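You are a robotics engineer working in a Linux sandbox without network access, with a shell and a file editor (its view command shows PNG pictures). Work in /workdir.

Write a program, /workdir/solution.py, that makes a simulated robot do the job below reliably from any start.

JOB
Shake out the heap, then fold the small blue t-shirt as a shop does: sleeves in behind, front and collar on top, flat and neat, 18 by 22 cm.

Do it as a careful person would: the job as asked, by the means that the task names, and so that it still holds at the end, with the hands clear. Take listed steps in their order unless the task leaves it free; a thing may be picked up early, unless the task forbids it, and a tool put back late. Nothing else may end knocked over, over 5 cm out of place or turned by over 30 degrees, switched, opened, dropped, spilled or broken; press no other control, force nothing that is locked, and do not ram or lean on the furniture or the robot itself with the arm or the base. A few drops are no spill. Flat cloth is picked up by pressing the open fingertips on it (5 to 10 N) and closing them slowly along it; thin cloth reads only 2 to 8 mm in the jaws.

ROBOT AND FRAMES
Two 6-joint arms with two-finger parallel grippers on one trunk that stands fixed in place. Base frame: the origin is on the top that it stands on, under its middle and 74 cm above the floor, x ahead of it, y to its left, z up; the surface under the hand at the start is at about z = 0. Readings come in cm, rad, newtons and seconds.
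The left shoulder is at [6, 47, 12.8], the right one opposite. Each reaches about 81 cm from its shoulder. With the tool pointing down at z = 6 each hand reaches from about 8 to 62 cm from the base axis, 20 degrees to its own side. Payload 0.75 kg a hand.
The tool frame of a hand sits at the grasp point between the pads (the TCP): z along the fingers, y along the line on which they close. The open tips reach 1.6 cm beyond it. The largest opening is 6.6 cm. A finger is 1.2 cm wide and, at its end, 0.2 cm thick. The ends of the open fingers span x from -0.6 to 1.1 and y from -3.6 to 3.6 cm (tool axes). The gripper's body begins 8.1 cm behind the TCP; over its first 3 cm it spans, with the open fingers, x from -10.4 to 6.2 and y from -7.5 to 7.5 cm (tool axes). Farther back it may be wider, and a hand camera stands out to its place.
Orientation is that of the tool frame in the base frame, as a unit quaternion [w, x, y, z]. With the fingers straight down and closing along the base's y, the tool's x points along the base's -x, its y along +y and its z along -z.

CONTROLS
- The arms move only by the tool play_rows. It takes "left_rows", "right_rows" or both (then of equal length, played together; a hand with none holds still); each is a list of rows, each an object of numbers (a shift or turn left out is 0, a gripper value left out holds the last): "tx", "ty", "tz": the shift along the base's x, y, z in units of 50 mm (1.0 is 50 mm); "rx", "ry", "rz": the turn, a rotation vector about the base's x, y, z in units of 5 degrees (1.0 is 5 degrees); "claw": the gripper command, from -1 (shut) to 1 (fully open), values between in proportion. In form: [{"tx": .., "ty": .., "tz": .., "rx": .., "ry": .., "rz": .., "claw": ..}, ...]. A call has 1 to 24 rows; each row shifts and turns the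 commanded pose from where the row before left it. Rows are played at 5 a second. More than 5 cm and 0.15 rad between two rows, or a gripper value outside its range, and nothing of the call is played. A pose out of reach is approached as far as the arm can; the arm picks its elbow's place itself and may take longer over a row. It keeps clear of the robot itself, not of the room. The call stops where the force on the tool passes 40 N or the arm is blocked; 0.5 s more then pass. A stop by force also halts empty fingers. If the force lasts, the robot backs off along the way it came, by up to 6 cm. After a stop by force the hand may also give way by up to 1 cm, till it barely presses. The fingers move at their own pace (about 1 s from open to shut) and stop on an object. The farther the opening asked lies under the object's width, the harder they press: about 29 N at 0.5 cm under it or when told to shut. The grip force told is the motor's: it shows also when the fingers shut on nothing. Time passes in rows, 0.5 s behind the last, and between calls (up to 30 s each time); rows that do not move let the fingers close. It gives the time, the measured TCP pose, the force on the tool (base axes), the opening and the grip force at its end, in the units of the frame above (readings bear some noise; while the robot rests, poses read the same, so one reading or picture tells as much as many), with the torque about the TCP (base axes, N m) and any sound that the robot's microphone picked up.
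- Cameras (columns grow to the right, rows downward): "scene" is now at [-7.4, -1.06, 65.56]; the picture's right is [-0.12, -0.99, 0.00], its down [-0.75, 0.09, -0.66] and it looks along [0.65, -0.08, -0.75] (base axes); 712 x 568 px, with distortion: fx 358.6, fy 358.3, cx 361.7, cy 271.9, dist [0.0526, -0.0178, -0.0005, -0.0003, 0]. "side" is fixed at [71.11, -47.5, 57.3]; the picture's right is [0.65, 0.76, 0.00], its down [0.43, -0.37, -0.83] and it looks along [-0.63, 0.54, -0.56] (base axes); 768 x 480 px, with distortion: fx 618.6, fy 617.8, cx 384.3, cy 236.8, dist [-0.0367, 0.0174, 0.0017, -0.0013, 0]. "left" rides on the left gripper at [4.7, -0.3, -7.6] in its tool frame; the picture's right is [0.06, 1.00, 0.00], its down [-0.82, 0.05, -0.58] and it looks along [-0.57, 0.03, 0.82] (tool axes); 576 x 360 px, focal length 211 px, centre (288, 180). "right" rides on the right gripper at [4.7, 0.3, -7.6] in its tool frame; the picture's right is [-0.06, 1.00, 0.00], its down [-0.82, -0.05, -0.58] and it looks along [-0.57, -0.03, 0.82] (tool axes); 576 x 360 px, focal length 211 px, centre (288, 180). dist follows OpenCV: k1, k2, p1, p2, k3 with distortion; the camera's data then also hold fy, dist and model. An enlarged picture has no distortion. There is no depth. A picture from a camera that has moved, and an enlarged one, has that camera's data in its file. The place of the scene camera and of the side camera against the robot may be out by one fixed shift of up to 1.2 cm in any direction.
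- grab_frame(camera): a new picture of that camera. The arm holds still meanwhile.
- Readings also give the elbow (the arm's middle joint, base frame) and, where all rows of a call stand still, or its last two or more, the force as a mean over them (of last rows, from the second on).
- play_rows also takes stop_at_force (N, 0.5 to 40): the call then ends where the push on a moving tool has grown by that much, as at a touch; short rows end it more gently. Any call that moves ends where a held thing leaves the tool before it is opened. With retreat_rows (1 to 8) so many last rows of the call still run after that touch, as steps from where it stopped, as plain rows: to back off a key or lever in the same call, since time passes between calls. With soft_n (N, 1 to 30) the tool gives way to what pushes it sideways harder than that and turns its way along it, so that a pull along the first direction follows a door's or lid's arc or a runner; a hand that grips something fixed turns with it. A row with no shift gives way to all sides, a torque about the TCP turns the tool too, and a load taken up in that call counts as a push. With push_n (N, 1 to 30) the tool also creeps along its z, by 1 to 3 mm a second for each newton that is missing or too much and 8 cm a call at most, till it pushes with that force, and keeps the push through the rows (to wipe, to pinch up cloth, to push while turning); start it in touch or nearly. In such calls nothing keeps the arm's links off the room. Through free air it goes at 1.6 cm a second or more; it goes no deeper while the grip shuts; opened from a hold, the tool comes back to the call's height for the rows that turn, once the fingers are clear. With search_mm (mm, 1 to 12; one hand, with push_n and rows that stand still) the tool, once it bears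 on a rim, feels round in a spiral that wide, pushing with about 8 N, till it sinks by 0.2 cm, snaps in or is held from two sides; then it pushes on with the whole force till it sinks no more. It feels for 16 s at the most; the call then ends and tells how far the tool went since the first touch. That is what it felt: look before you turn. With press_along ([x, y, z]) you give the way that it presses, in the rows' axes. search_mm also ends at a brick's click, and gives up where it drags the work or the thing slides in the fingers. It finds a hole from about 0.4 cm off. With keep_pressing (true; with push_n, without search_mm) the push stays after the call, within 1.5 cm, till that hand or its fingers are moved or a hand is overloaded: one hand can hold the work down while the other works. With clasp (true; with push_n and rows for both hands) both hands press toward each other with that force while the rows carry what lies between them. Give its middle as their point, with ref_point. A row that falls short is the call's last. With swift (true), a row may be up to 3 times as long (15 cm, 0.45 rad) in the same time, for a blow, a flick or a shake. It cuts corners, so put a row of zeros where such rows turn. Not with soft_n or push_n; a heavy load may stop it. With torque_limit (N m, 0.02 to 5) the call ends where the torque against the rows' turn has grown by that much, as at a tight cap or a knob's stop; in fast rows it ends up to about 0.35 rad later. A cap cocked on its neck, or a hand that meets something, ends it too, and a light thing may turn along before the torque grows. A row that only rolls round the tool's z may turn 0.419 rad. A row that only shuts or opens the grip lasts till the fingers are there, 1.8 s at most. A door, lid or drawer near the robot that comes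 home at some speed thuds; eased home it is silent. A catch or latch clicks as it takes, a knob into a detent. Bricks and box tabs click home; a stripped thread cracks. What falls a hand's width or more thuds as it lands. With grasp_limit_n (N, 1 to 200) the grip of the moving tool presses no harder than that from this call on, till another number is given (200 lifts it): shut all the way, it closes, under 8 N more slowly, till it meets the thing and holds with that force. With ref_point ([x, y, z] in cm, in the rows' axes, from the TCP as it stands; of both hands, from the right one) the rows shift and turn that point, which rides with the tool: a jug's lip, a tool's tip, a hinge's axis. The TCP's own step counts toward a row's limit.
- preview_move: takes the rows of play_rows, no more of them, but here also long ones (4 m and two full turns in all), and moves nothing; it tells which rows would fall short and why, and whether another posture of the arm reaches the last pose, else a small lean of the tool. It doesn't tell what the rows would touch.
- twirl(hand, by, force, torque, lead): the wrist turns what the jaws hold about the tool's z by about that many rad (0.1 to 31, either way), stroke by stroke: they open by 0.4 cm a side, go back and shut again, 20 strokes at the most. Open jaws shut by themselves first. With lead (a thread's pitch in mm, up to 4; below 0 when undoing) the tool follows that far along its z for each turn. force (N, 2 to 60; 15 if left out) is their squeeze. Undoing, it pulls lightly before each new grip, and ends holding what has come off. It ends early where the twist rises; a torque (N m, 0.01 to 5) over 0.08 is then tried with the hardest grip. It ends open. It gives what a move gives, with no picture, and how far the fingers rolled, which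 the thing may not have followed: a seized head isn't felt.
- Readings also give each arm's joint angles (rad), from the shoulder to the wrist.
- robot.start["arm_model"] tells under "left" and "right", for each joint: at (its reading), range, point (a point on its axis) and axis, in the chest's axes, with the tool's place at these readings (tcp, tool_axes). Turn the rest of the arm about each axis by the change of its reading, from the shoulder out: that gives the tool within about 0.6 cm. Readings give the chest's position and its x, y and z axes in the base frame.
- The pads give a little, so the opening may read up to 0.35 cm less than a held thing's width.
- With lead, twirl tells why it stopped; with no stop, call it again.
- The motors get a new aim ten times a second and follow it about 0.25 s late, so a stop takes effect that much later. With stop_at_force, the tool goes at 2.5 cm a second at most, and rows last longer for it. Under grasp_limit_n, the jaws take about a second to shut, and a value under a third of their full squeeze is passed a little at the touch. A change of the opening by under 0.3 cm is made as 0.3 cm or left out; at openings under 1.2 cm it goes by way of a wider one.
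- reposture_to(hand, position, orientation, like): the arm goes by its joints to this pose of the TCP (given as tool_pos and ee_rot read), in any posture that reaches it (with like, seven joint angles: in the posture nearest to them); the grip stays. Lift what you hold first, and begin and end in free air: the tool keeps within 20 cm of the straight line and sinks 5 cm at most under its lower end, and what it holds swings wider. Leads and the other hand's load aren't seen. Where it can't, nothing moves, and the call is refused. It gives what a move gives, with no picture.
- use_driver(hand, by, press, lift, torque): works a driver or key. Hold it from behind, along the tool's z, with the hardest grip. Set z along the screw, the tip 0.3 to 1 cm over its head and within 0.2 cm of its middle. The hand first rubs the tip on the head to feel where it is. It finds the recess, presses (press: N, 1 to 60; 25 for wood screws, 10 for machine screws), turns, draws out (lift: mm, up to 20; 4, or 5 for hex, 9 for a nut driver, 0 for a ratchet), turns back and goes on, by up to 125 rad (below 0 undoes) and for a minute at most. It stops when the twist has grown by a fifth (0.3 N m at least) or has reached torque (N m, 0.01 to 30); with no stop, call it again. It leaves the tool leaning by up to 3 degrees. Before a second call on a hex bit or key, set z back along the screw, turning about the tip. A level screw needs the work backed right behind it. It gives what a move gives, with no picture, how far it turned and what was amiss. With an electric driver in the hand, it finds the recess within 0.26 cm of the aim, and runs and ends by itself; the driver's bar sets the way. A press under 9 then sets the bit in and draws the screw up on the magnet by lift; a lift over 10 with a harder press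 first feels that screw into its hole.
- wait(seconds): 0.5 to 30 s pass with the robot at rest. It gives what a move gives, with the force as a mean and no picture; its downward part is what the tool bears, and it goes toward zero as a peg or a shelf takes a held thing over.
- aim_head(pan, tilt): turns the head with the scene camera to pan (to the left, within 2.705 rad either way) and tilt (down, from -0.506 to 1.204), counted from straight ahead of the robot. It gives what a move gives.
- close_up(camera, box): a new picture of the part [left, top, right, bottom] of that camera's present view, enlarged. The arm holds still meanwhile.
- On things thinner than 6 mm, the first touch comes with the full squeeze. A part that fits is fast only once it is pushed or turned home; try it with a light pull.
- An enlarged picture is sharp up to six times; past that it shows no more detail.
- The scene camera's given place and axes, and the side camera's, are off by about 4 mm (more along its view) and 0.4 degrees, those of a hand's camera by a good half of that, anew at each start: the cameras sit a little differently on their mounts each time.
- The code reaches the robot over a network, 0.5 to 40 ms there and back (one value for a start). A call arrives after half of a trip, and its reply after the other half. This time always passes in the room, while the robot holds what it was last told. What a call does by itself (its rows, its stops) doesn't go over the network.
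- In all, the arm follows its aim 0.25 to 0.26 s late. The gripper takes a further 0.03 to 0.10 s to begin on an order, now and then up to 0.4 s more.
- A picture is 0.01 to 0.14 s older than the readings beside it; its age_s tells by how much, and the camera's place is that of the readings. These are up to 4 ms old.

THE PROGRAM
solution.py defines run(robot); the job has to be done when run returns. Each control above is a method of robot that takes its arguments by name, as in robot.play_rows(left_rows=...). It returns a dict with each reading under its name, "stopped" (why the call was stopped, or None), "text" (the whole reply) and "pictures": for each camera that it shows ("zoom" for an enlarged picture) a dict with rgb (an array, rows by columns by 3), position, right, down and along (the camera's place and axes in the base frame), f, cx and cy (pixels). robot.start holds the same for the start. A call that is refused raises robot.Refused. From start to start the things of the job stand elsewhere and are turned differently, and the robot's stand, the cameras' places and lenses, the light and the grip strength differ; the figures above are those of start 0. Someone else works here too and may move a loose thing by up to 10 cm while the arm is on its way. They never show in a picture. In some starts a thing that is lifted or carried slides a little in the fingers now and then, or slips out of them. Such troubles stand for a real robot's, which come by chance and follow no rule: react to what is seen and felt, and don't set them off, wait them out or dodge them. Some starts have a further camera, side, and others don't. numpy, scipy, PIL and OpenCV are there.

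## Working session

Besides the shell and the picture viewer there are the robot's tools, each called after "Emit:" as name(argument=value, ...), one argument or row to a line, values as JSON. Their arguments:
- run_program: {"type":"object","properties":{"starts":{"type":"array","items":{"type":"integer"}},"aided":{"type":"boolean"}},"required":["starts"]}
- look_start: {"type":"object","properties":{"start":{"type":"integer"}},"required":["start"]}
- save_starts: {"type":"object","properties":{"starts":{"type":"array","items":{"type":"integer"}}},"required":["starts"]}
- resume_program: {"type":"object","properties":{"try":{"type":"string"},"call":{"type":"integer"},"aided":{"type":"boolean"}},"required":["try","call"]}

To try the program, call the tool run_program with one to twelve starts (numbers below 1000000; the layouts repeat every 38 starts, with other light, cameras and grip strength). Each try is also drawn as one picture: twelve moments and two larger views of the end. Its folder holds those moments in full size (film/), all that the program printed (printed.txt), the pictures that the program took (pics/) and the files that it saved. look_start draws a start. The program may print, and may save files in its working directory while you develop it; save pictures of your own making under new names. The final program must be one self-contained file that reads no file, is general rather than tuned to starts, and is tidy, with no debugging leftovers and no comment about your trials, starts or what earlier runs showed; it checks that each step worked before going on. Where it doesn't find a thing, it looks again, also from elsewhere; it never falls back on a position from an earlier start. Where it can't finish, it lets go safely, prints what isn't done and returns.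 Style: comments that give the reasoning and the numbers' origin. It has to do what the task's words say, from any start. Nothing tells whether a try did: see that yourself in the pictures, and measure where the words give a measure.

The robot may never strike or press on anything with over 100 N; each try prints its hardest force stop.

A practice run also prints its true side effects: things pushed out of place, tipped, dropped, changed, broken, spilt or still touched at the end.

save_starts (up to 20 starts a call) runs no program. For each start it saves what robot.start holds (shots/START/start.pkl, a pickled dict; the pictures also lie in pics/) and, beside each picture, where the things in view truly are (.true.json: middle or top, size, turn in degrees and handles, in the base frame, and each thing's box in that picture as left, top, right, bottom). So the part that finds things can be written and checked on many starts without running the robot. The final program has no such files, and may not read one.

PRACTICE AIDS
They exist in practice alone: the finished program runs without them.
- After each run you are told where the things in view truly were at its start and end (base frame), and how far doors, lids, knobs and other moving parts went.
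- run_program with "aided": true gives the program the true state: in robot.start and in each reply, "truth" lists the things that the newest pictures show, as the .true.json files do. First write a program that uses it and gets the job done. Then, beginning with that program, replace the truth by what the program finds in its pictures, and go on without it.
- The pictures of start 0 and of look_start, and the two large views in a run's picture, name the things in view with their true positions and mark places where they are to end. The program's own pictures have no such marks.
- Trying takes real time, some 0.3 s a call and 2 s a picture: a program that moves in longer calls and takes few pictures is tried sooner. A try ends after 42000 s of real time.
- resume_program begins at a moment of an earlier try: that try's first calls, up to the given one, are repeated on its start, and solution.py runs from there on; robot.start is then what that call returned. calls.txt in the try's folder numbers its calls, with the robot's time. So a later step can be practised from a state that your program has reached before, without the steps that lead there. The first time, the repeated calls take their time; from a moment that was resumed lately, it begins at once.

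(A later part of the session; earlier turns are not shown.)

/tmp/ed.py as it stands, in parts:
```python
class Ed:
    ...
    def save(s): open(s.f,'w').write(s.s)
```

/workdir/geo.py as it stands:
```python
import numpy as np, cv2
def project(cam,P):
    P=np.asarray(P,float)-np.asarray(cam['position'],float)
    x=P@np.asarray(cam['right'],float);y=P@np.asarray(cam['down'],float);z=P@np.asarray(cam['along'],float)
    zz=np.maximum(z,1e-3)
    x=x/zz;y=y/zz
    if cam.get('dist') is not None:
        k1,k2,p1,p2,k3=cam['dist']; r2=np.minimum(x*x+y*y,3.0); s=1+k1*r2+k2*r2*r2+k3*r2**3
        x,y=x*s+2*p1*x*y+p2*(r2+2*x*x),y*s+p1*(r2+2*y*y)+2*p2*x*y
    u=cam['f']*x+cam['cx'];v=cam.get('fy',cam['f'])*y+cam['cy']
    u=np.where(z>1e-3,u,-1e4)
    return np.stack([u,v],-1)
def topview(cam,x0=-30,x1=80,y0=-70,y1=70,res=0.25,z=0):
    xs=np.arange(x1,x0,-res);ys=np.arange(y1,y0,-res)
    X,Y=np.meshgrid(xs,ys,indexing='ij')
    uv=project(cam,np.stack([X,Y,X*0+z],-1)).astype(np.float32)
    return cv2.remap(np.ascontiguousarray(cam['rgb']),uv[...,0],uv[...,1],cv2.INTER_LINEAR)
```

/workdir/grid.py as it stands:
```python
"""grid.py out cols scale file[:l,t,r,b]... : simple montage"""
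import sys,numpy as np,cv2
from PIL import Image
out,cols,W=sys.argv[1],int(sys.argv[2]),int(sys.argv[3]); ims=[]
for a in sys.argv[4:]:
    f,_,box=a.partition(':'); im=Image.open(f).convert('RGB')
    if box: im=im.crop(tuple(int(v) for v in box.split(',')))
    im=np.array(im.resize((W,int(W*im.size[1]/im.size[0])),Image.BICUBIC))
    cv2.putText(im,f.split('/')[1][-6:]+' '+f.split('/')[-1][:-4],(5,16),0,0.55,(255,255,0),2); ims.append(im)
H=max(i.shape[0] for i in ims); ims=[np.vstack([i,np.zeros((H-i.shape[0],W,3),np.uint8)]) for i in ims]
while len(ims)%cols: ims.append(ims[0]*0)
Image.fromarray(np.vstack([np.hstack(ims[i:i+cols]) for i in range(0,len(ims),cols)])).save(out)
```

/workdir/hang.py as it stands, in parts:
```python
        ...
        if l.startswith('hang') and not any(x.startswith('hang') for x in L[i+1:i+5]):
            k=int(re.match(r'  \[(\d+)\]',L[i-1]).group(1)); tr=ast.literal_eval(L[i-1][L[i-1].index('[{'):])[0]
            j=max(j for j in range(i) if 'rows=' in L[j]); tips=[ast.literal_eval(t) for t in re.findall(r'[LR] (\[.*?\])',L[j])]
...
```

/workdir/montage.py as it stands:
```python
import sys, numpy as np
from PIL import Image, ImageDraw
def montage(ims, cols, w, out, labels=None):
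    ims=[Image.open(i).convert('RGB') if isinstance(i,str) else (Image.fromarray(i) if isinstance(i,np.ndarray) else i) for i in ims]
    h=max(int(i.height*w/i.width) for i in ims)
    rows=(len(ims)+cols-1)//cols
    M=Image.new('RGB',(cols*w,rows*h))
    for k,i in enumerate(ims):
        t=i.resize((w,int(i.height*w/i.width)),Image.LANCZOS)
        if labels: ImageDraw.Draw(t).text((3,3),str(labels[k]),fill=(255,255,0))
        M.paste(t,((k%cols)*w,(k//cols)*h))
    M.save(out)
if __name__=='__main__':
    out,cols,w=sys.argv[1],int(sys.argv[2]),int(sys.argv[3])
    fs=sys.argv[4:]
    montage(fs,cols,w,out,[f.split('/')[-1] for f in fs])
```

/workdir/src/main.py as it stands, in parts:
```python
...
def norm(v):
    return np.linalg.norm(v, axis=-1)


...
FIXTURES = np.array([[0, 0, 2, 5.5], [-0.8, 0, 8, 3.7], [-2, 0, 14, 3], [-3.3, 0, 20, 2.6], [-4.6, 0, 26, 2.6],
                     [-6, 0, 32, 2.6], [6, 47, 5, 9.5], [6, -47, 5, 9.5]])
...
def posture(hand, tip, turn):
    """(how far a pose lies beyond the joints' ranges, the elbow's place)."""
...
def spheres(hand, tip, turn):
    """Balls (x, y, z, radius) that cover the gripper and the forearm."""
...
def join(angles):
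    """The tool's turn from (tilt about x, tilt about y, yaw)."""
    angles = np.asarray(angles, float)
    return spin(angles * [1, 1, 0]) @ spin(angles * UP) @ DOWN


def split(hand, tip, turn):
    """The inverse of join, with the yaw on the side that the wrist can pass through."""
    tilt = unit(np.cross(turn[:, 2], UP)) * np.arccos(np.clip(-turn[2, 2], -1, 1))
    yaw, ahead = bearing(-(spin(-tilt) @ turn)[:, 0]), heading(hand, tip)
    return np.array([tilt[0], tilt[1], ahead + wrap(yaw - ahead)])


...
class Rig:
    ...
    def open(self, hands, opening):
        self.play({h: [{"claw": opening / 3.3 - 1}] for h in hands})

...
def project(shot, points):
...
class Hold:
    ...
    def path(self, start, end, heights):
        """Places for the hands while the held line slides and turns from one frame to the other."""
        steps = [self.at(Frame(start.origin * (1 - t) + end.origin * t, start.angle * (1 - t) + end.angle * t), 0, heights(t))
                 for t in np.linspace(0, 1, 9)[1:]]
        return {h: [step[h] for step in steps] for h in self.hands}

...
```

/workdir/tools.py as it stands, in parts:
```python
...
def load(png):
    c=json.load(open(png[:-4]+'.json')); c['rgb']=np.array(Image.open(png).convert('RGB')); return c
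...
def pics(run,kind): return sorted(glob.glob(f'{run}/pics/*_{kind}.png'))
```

View /workdir/v/seq.png

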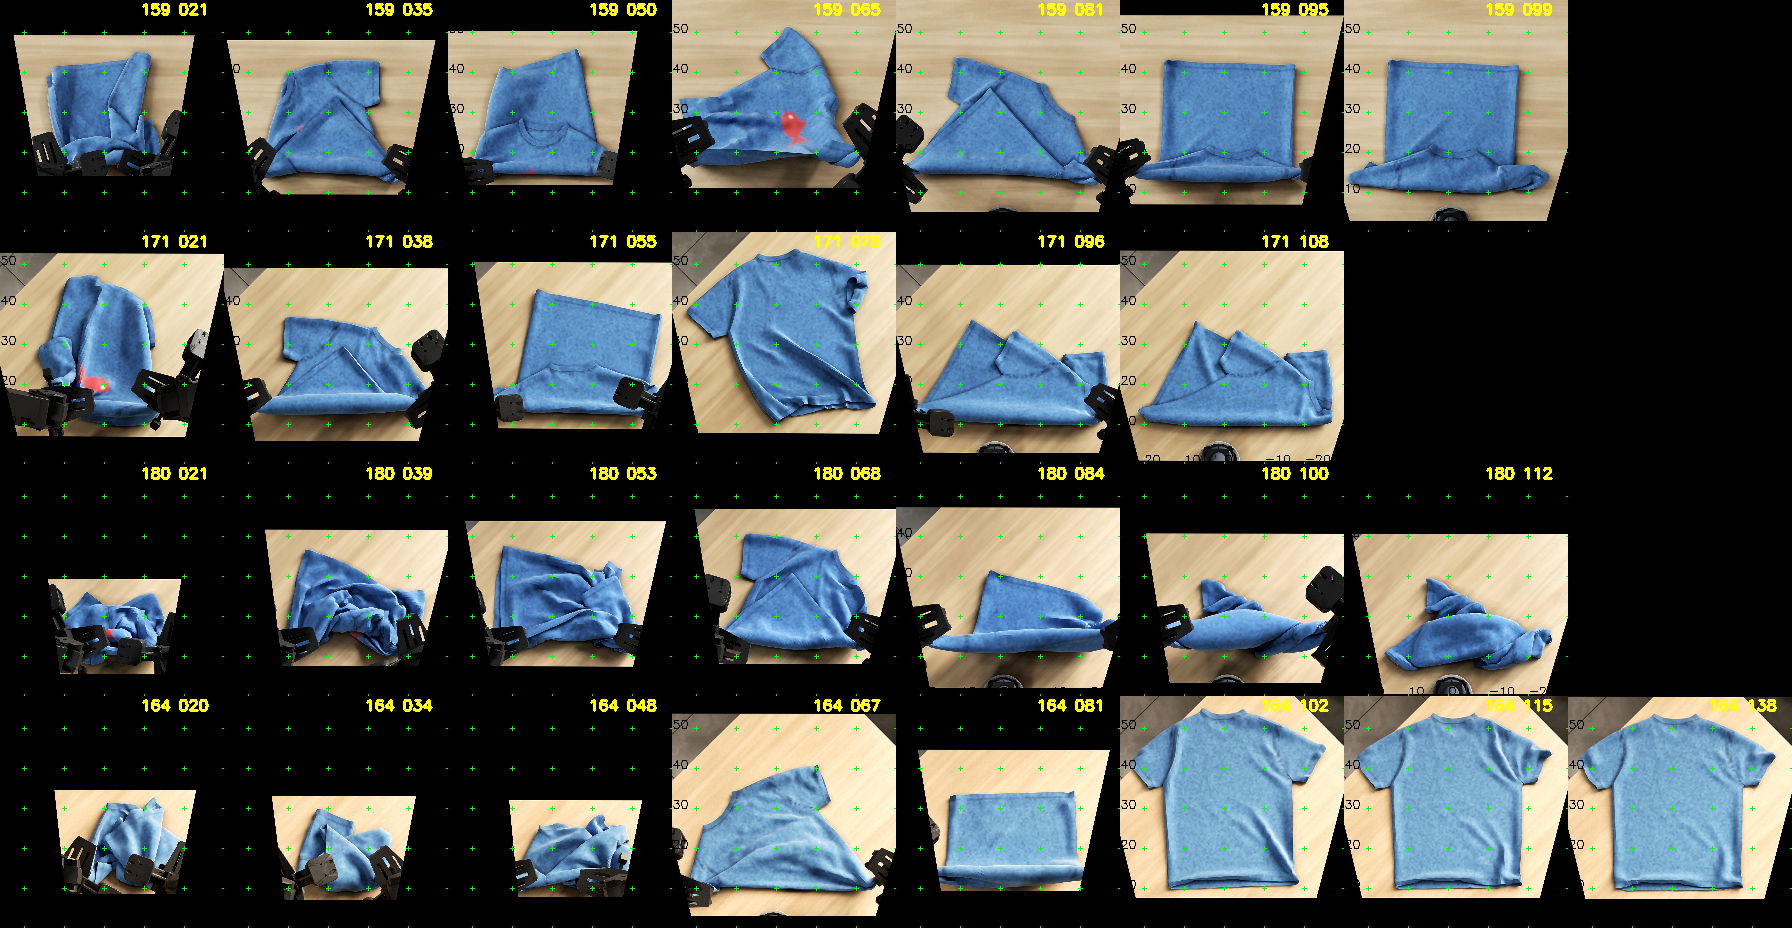

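```bash
cd /workdir && cat res.py | head -40; ls runs/011_start161; grep 'pic scene' runs/011_start161/log.txt | tail -1 | cut -c1-1500; echo; cat start0/pics/000_scene.true.json 2>/dev/null | head -c 1500; ls shots | head -3
```

```text
import sys,glob,re,ast,numpy as np
for run in sorted(glob.glob(f'runs/{sys.argv[1]}_start*')):
    L=open(run+'/log.txt').read().split('\n')
    print('==',run.split('start')[1],L[0][2:].replace("'","").replace(': ','=')[:-20])
    tr=None
    for l in L:
        if ' pic scene [' in l: tr=ast.literal_eval([x for x in [l[l.index('[{'):]]][0]); tr=[t for t in tr if 'shirt' in t['name']]; tr=tr[0] if tr else None
        if l.startswith(('MISHAP','EMPTY','SLIP','TURN','Trace','across')): print('   ',l[:110])
        if l.startswith('     |') and 'stops so far' not in l: print('   ',l[5:150])
        if l.startswith('RESULT'):
            if tr: c=np.array(tr['corners'])[:,:2]; e=np.linalg.norm(c-np.roll(c,1,0),axis=1).round(1); print('   ',l,'| true',e.tolist(),'top',tr['top_z'])
            else: print('   ',l)
calls.txt
film
film.png
log.txt
pics
printed.txt
solution.py
  [110] pic scene [{'name': 'small blue t-shirt', 'centre': [22.8, 2.5, 1.6], 'corners': [[31.8, 12.2, 1.3], [11.3, 9.4, 2.3], [12.8, -6.5, 0.8], [33.3, -5.5, 1.7]], 'top_z': 4.0, 'own_corners': [[15.1, -1.3, 0.6], [16.6, 8.9, 1.4], [22.0, 5.3, 1.7], [25.3, -0.3, 0.7]], 'lies_open': 0.27, 'neck': [11.6, 1.4, 0.2]}]

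0
1
10
```

```bash
cd /workdir && grep -n -A45 '== fold' runs/011_start164/log.txt | grep -v 'pic ' | cut -c1-210 | head -44; echo ....; grep -n -B12 -A6 'leant' runs/011_start176/log.txt | grep -v 'pic ' | cut -c1-330
```

```text
183:== fold
184-pinch {'right': [13.3, 13.1], 'left': [41.3, 21.0]} cost 0.34
185-  turns {'right': [6.0, -10.0, 31.0], 'left': [0.0, -0.0, 1.0]}
186-  to [12.6, 12.93, 4.0] [41.31, 21.04, 4.0]
187-  [108] t=139.3 rows=10 stop=None R [12.3, 12.3, 3.7] F[-0.7, -7.2, -0.8] w2.97 g0.0 L [41.1, 21.8, 4.7] F[0.9, 0.5, 1.2] w3.46 g0.2
190-realign right [13.3, 13.12, 0.0] [0.2, -1.8, 0.0] 0.93
192-realign left [41.31, 21.04, 0.0] [-0.6, 0.2, 0.0] 0.92
193-  to [12.8, 11.13, 0.7] [40.71, 21.24, 0.7]
194-  [112] t=141.1 rows=3 stop=None R [12.6, 11.1, 0.1] F[-0.8, 6.6, 6.1] w2.7 g0.5 L [40.8, 21.3, 0.5] F[1.1, 0.1, 2.0] w3.46 g0.0
197-  [115] t=144.1 rows=5 stop=None R [12.8, 11.3, -0.0] F[-0.4, 4.8, 9.1] w0.0 g25.5 L [40.6, 20.9, 0.1] F[0.8, -2.5, 6.8] w0.2 g32.7
198-EMPTY ['right']
199-  to [12.79, 11.3, 2.97]
200-  [116] t=145.5 rows=2 stop=None R [12.7, 10.8, 1.0] F[-0.1, -2.7, -1.7] w3.4 g0.0
201-  to [13.01, 10.46, 0.7]
202-  [117] t=146.7 rows=3 stop=None R [12.8, 10.7, 1.1] F[0.6, 7.0, -0.6] w3.4 g0.0
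204-  [119] t=148.6 rows=5 stop=None R [12.9, 10.9, 0.7] F[-0.2, 4.3, 0.5] w0.0 g26.2
205-EMPTY ['right']
206-  to [12.87, 10.85, 3.68]
207-  [120] t=149.6 rows=2 stop=None R [12.8, 10.5, 1.8] F[0.1, -0.4, -1.9] w4.0 g0.1
208-  to [13.22, 9.79, 0.7]
209-  [121] t=150.8 rows=3 stop=None R [13.3, 10.0, 1.6] F[0.5, 7.4, -0.5] w4.0 g0.1
211-  [123] t=152.7 rows=5 stop=None R [13.3, 10.1, 1.1] F[0.6, 4.2, 0.3] w0.0 g26.2
212-EMPTY ['right']
213-  to [13.34, 10.07, 4.12]
214-  [124] t=153.6 rows=2 stop=None R [13.2, 9.8, 2.2] F[0.4, -0.2, -2.2] w4.63 g0.1
215-MISHAP the side was not caught
216-  [125] t=154.7 rows=1 stop=None L [40.7, 21.1, 0.0] F[-0.7, 0.7, 5.2] w2.98 g0.0
217-  to [27.0, 35.0, 19.0] [27.0, -35.0, 19.0]
218-  [126] t=157.3 rows=10 stop=None L [27.4, 34.8, 18.5] F[2.6, -1.3, 0.9] w2.98 g0.0 R [27.3, -33.9, 21.7] F[2.6, 1.6, 0.9] w4.63 g0.1
219-place [11.69, -3.39, 0.0] 3.0 6.7 bias [1.4, 0.0, 0.0]
221-look area 1439.8 fish 0.0
222-spread? [11.37, -1.09, 0.0] -0.14 width 31.65 length 42.82 low 1.0 high 1.0 sleeves [24.37, 24.03]
....
105-  [60] t=66.4 rows=10 stop=None L [13.2, -18.5, 3.9] F[0.7, 2.0, 0.6] w3.37 g0.1 R [45.6, -26.4, 4.9] F[1.0, -0.1, 1.9] w4.09 g0.1
108-realign left [14.27, -19.44, 0.0] [-1.0, 0.8, 0.0] 0.92
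110-realign right [45.45, -25.98, 0.0] [0.2, -0.4, 0.0] 0.92
111-  to [12.04, -18.22, 0.7] [45.65, -26.38, 0.7]
112-  [64] t=69.0 rows=9 stop=None L [12.4, -18.1, 0.6] F[0.9, 1.5, 1.3] w3.37 g0.1 R [45.7, -26.4, 0.7] F[1.0, 0.6, 0.7] w4.09 g0.0
113-     | left hand out of reach, approached as far as the arm can: row 9 (row 9: the arm would meet the robot's body; short by 0.6 cm and 0.0 rad)
116-  [67] t=71.2 rows=5 stop=None L [12.9, -18.3, 0.3] F[0.3, -2.6, 8.5] w0.17 g25.9 R [45.8, -25.9, 0.1] F[0.6, 1.7, 8.9] w0.23 g26.1
117:     | the left forearm leant on something, up to 6 N
118-  to [13.5, -7.24, 2.94] [45.3, -2.32, 3.27]
119-  [68] t=74.2 rows=12 stop=None L [12.7, -7.2, 1.8] F[0.0, 0.6, 0.3] w0.17 g25.8 R [45.2, -3.1, 2.5] F[-5.1, -7.1, -1.1] w0.23 g25.7
121-fold [-4.88, -0.08] goal [4.48, 0.05] spare 1.36
122-  to [13.5, -7.24, 2.14] [45.1, -0.65, 2.47]
123-  [70] t=75.2 rows=2 stop=None L [13.4, -6.9, 1.8] F[-1.2, 4.6, -0.1] w0.17 g25.6 R [45.0, -0.8, 2.4] F[-5.0, -6.4, -0.2] w0.23 g25.9
```

```bash
cd /workdir && sed -n 100,104p runs/011_start176/log.txt | cut -c1-200; grep -n -E '^(6[3-8])\b' runs/011_start176/calls.txt | cut -c1-200; cat > t_gap.py <<'E'
import sys,json,numpy as np
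sys.path.insert(0,'src'); import main as M
from scipy.spatial.transform import Rotation as R
for tip,ang in (((12.4,-18.1,0.6),None),):
    import re
    L=open('runs/011_start176/log.txt').read().split('\n')
    t=[l for l in L[98:104] if 'turns' in l][0]; d=eval(t.split('turns')[1]); print(d)
    turn=M.join(np.radians(d['left']))
    for tip in ((14.27,-19.44,0),(12.04,-18.22,0.7),(12.4,-18.1,0.6),(12.9,-18.3,0.3)):
        b=M.spheres('left',np.array(tip),turn); G=np.linalg.norm(b[:,None,:3]-M.FIXTURES[None,:,:3],axis=-1)-b[:,None,3]-M.FIXTURES[None,:,3]
        i,j=np.unravel_index(G.argmin(),G.shape); print(tip,G.min().round(2),i,j,b[i].round(1),M.posture('left',np.array(tip),turn))
E
python3 t_gap.py; P=runs/011_start164/pics; python3 grid.py v/a.png 3 600 $P/110_right.png $P/113_right.png $P/118_right.png $P/122_right.png runs/011_start176/pics/065_left.png runs/011_start176/pics/061_scene.png
```

```text
look area 1104.96 fish 0.0
side done: width 24.38 length 44.0 lines [12.12, 0.0] [-10.1, -0.24]
pinch {'left': [14.3, -19.4], 'right': [45.5, -26.0]} cost 1.03
  turns {'left': [-24.0, -27.0, -42.0], 'right': [0.0, -0.0, 3.0]}
  to [13.04, -19.02, 4.0] [45.45, -25.98, 4.0]
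63:63 66.6 s grab_frame
64:64 69.0 s play_rows
65:65 69.0 s grab_frame
66:66 69.0 s grab_frame
67:67 71.2 s play_rows
68:68 74.2 s play_rows
{'left': [-24.0, -27.0, -42.0], 'right': [0.0, -0.0, 3.0]}
(14.27, -19.44, 0) 1.96 12 3 [ 5.  -1.2 19.5  3.8] (np.float64(0.0), array([ 5.38404179, 18.37568847, 23.59950854]))
(12.04, -18.22, 0.7) 0.05 12 3 [ 3.1 -0.1 20.6  3.8] (np.float64(0.0), array([ 4.2997526 , 19.24971947, 25.58245239]))
(12.4, -18.1, 0.6) 0.34 12 3 [ 3.4  0.  20.6  3.8] (np.float64(0.0), array([ 4.47601077, 19.31296196, 25.74084161]))
(12.9, -18.3, 0.3) 0.74 12 3 [ 3.8 -0.2 20.3  3.8] (np.float64(0.0), array([ 4.71693873, 19.13952245, 25.38997794]))Traceback (most recent call last):
  File "/workdir/grid.py", line 6, in <module>
    f,_,box=a.partition(':'); im=Image.open(f).convert('RGB')
                                 ~~~~~~~~~~^^^
    fp = builtins.open(filename, "rb")
FileNotFoundError: [Errno 2] No such file or directory: 'runs/011_start164/pics/110_right.png'
```

View /workdir/v/a.png

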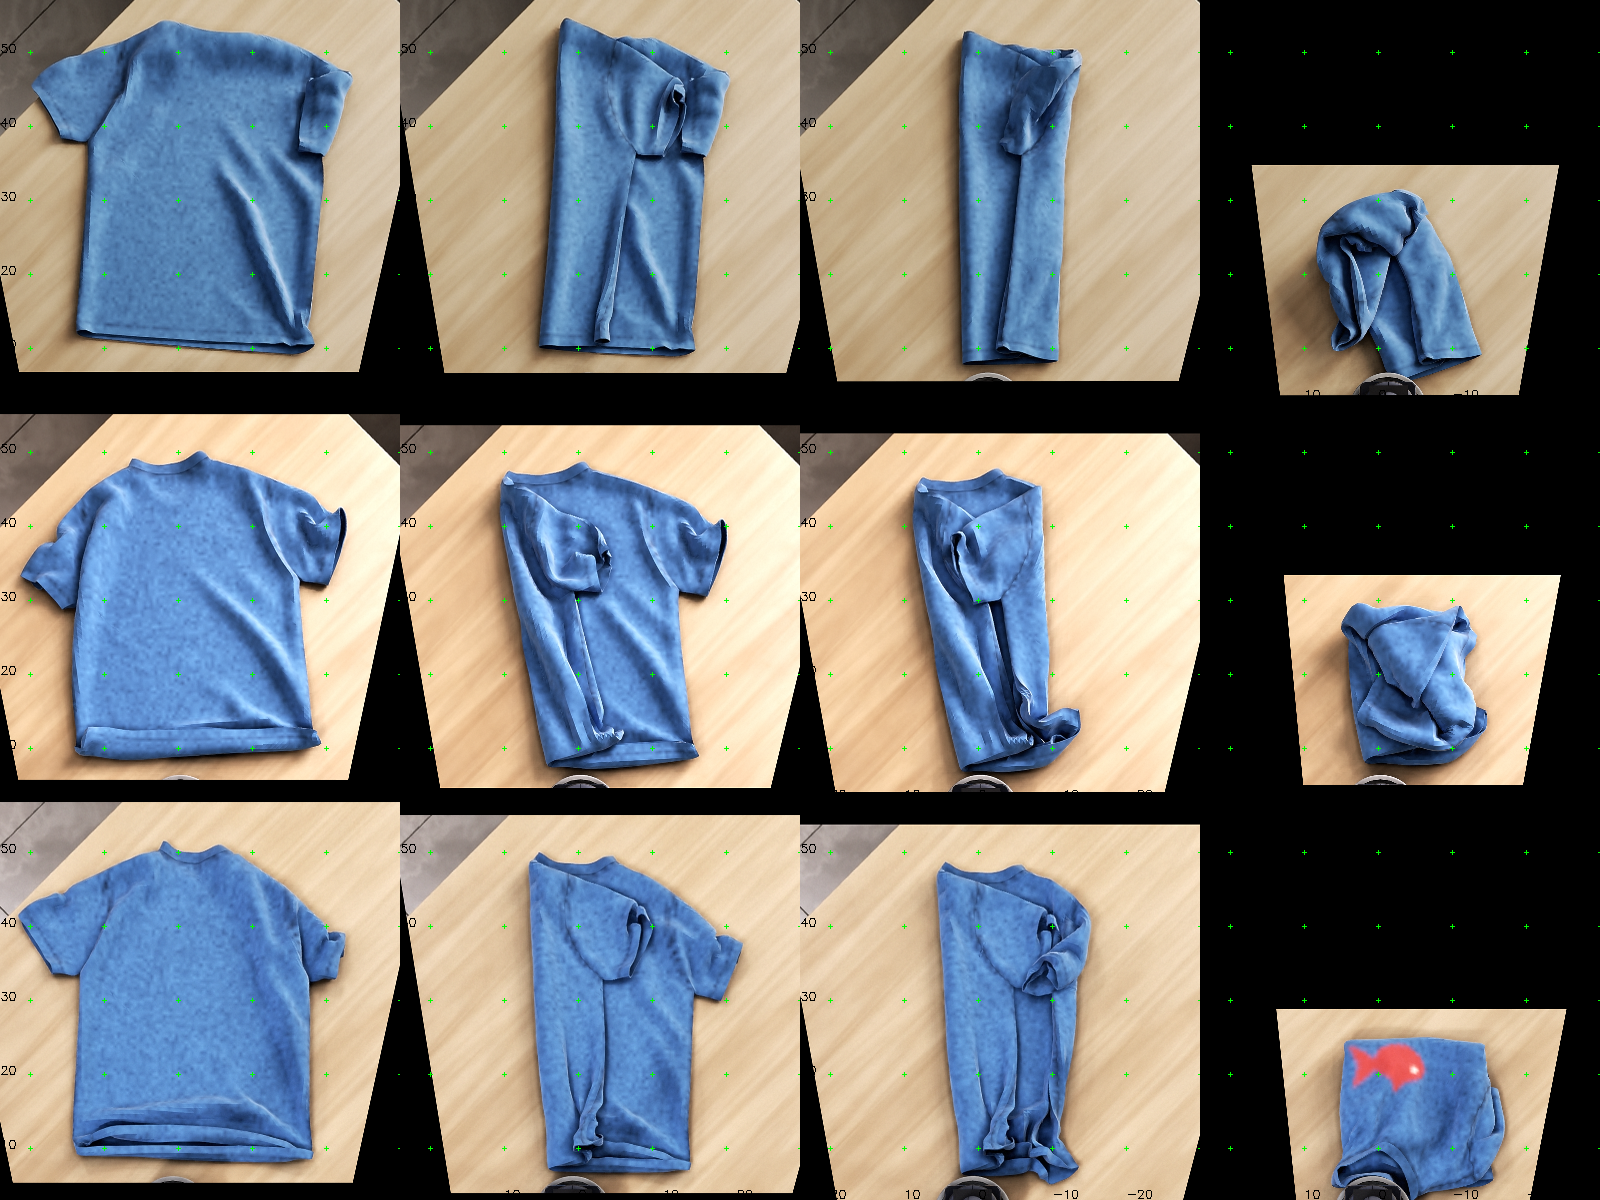

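```bash
cd /workdir && P=runs/011_start164/pics; ls $P | grep png | sed -n '/^11[0-9]\|^12[0-9]\|^13[0-9]/p' | tr '\n' ' '; R=($(ls $P/1[123]*_right.png)); python3 grid.py v/a.png 3 600 ${R[@]:0:6}
```

```text
114_scene.png 115_zoom.png 117_scene.png 118_right.png 119_left.png 121_right.png 122_left.png 126_right.png 131_right.png 137_scene.png 138_zoom.png 
```

View /workdir/v/a.png

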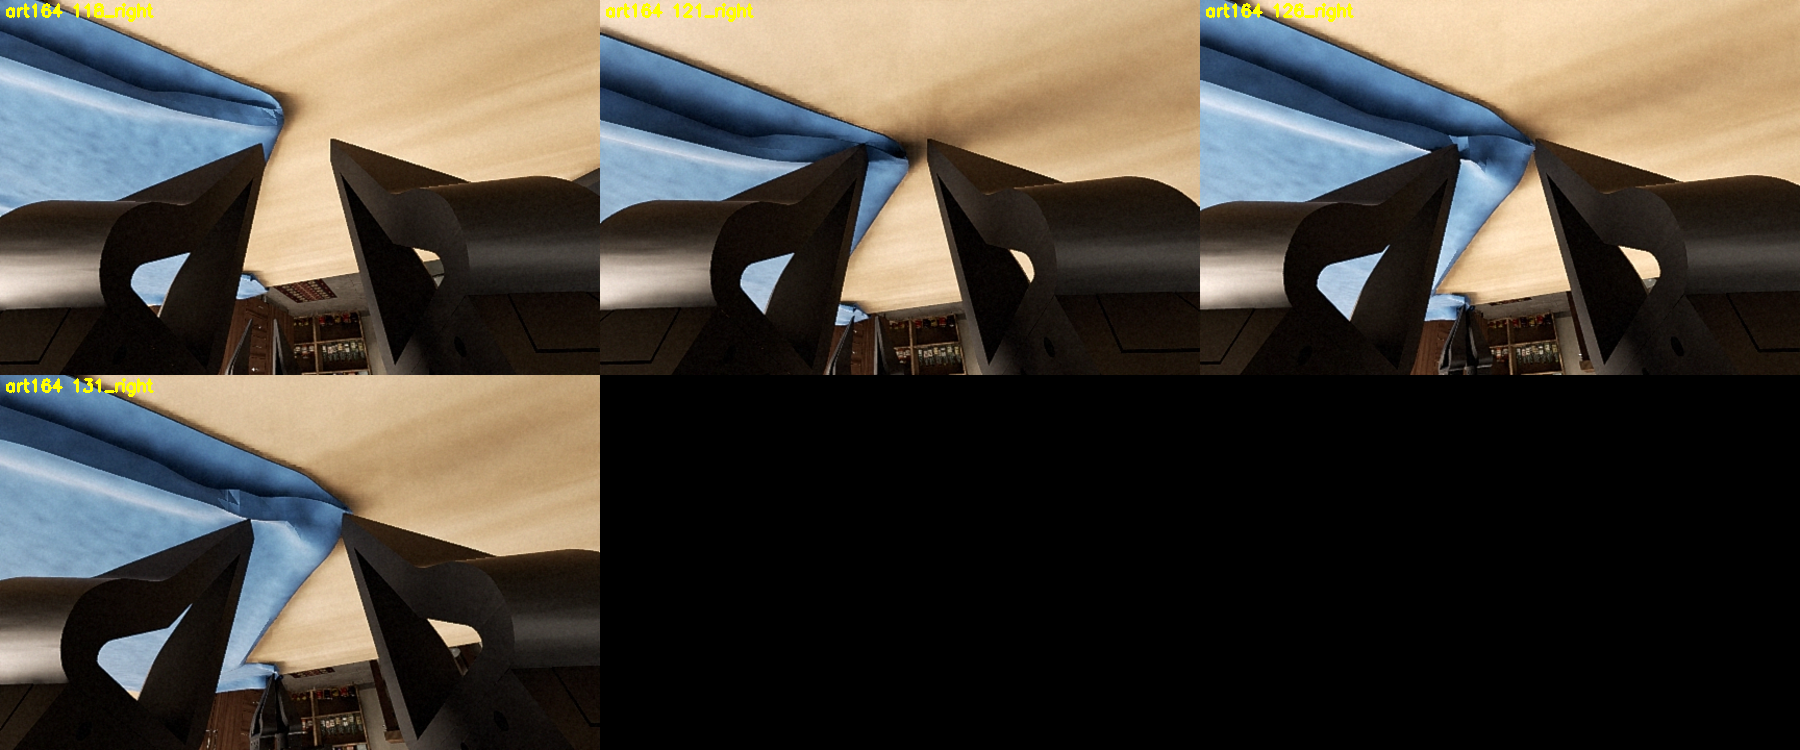

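```bash
cd /workdir && for f in runs/010_start*/log.txt runs/011_start*/log.txt; do grep -B1 '== fold' $f | grep spread | sed "s|.*sleeves|${f:5:13}|" | head -1; done | tr '\n' ';'; cat > sleeve.py <<'E'
"""sleeve.py PRE starts: right-hand camera view over the right cuff before the second side fold, and the zoom before it"""
import sys,glob,re,numpy as np,cv2
from tools import *
from PIL import Image
ims=[]
for a in sys.argv[1:]:
    run=glob.glob('runs/'+a.replace(':','_start'))[0]
    z=pics(run,'zoom'); n=len(z)
    hauled='haul' in a
    R=[p for p in pics(run,'right')]
    L=open(run+'/log.txt').read().split('\n')
    k=[i for i,l in enumerate(L) if l.startswith('side done')][0]
    call=int(re.search(r'\[(\d+)\]',[l for l in L[k:] if 'pic right' in l][0]).group(1))
    # pictures are numbered in order of making
    idx=sum(1 for l in L[:k] if 'pic right' in l)
    im=Image.open(R[idx+1]).convert('RGB').resize((600,375)); im=np.array(im); cv2.putText(im,a,(5,20),0,0.6,(255,255,0),2); ims.append(im)
while len(ims)%3: ims.append(ims[0]*0)
Image.fromarray(np.vstack([np.hstack(ims[i:i+3]) for i in range(0,len(ims),3)])).save('v/a.png')
E
python3 sleeve.py 011:186 011:175 011:154 011:188 011:161 011:168; ls runs/011_start175/pics/*zoom.png | tail -6
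```

```text
010_start114/ [20.98, 23.06];010_start115/ [24.78, 23.92];010_start119/ [25.24, 24.45];010_start123/ [21.7, 19.6];010_start125/ [25.29, 23.93];010_start128/ [25.18, 19.42];010_start129/ [24.89, 24.72];010_start141/ [24.92, 23.87];011_start154/ [19.47, 17.92];011_start156/ [18.03, 20.38];011_start161/ [20.89, 20.08];011_start164/ [24.67, 23.15];011_start168/ [24.59, 23.09];011_start175/ [24.14, 18.87];011_start176/ [24.78, 23.89];011_start186/ [24.91, 19.28];011_start188/ [22.8, 20.44];runs/011_start175/pics/057_zoom.png
runs/011_start175/pics/079_zoom.png
runs/011_start175/pics/096_zoom.png
runs/011_start175/pics/114_zoom.png
runs/011_start175/pics/128_zoom.png
runs/011_start175/pics/144_zoom.png
```

View /workdir/v/a.png

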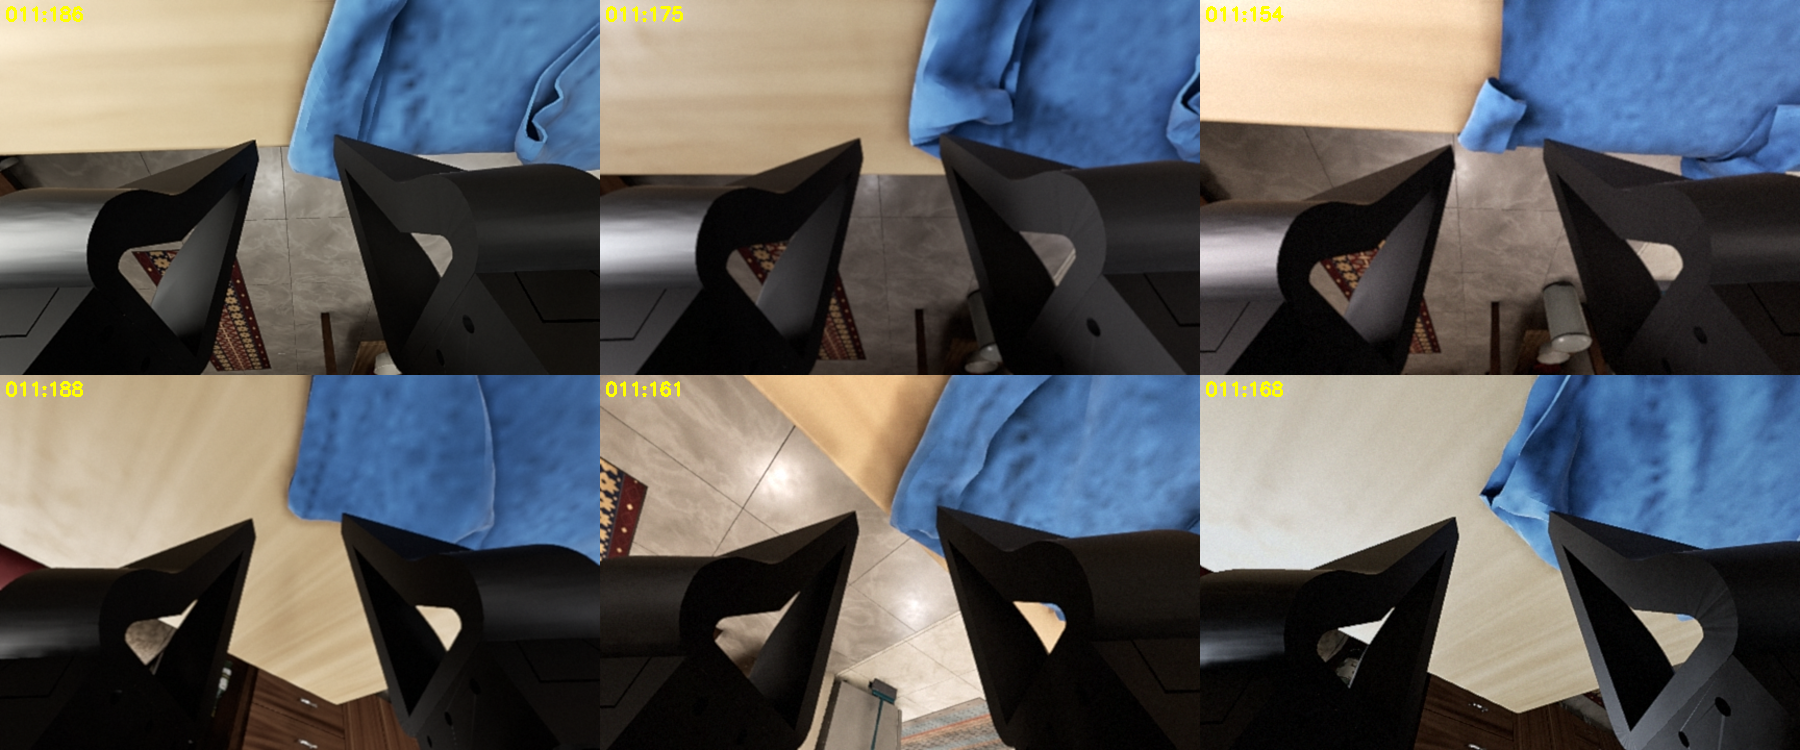

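```bash
cd /workdir && ls runs/011_start{161,168,176,156,175,186}/pics/*side.png 2>/dev/null | tr '\n' ' '; ls runs/011_start161/film | tr '\n' ' '; python3 - <<'E'
import glob,json,numpy as np
from PIL import Image
from tools import *
import sys; sys.path.insert(0,'src'); import main as M
ims=[]
for s in (161,168,176,156,175,186,188,154):
    p=sorted(glob.glob(f'runs/011_start{s}/pics/*side.png'))
    if len(p)<2: continue
    sh=load(p[-1]); c=M.project(sh,np.array([21.,0,1.5])); im=Image.open(p[-1]).convert('RGB').crop((c[0]-130,c[1]-80,c[0]+130,c[1]+80)).resize((780,480),Image.BICUBIC); ims.append(np.array(im)); print(s)
while len(ims)%2: ims.append(ims[0]*0)
Image.fromarray(np.vstack([np.hstack(ims[i:i+2]) for i in range(0,len(ims),2)])).save('v/a.png')
E
```

```text
runs/011_start156/pics/000_side.png runs/011_start156/pics/129_side.png runs/011_start161/pics/000_side.png runs/011_start161/pics/123_side.png runs/011_start168/pics/000_side.png runs/011_start168/pics/121_side.png runs/011_start175/pics/000_side.png runs/011_start175/pics/143_side.png runs/011_start176/pics/000_side.png runs/011_start176/pics/097_side.png runs/011_start186/pics/000_side.png runs/011_start186/pics/142_side.png 00_0s.png 01_6s.png 02_23s.png 03_32s.png 04_43s.png 05_62s.png 06_74s.png 07_86s.png 08_98s.png 09_106s.png 10_123s.png 11_132s.png 161
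168
176
156
175
186
188
154
```

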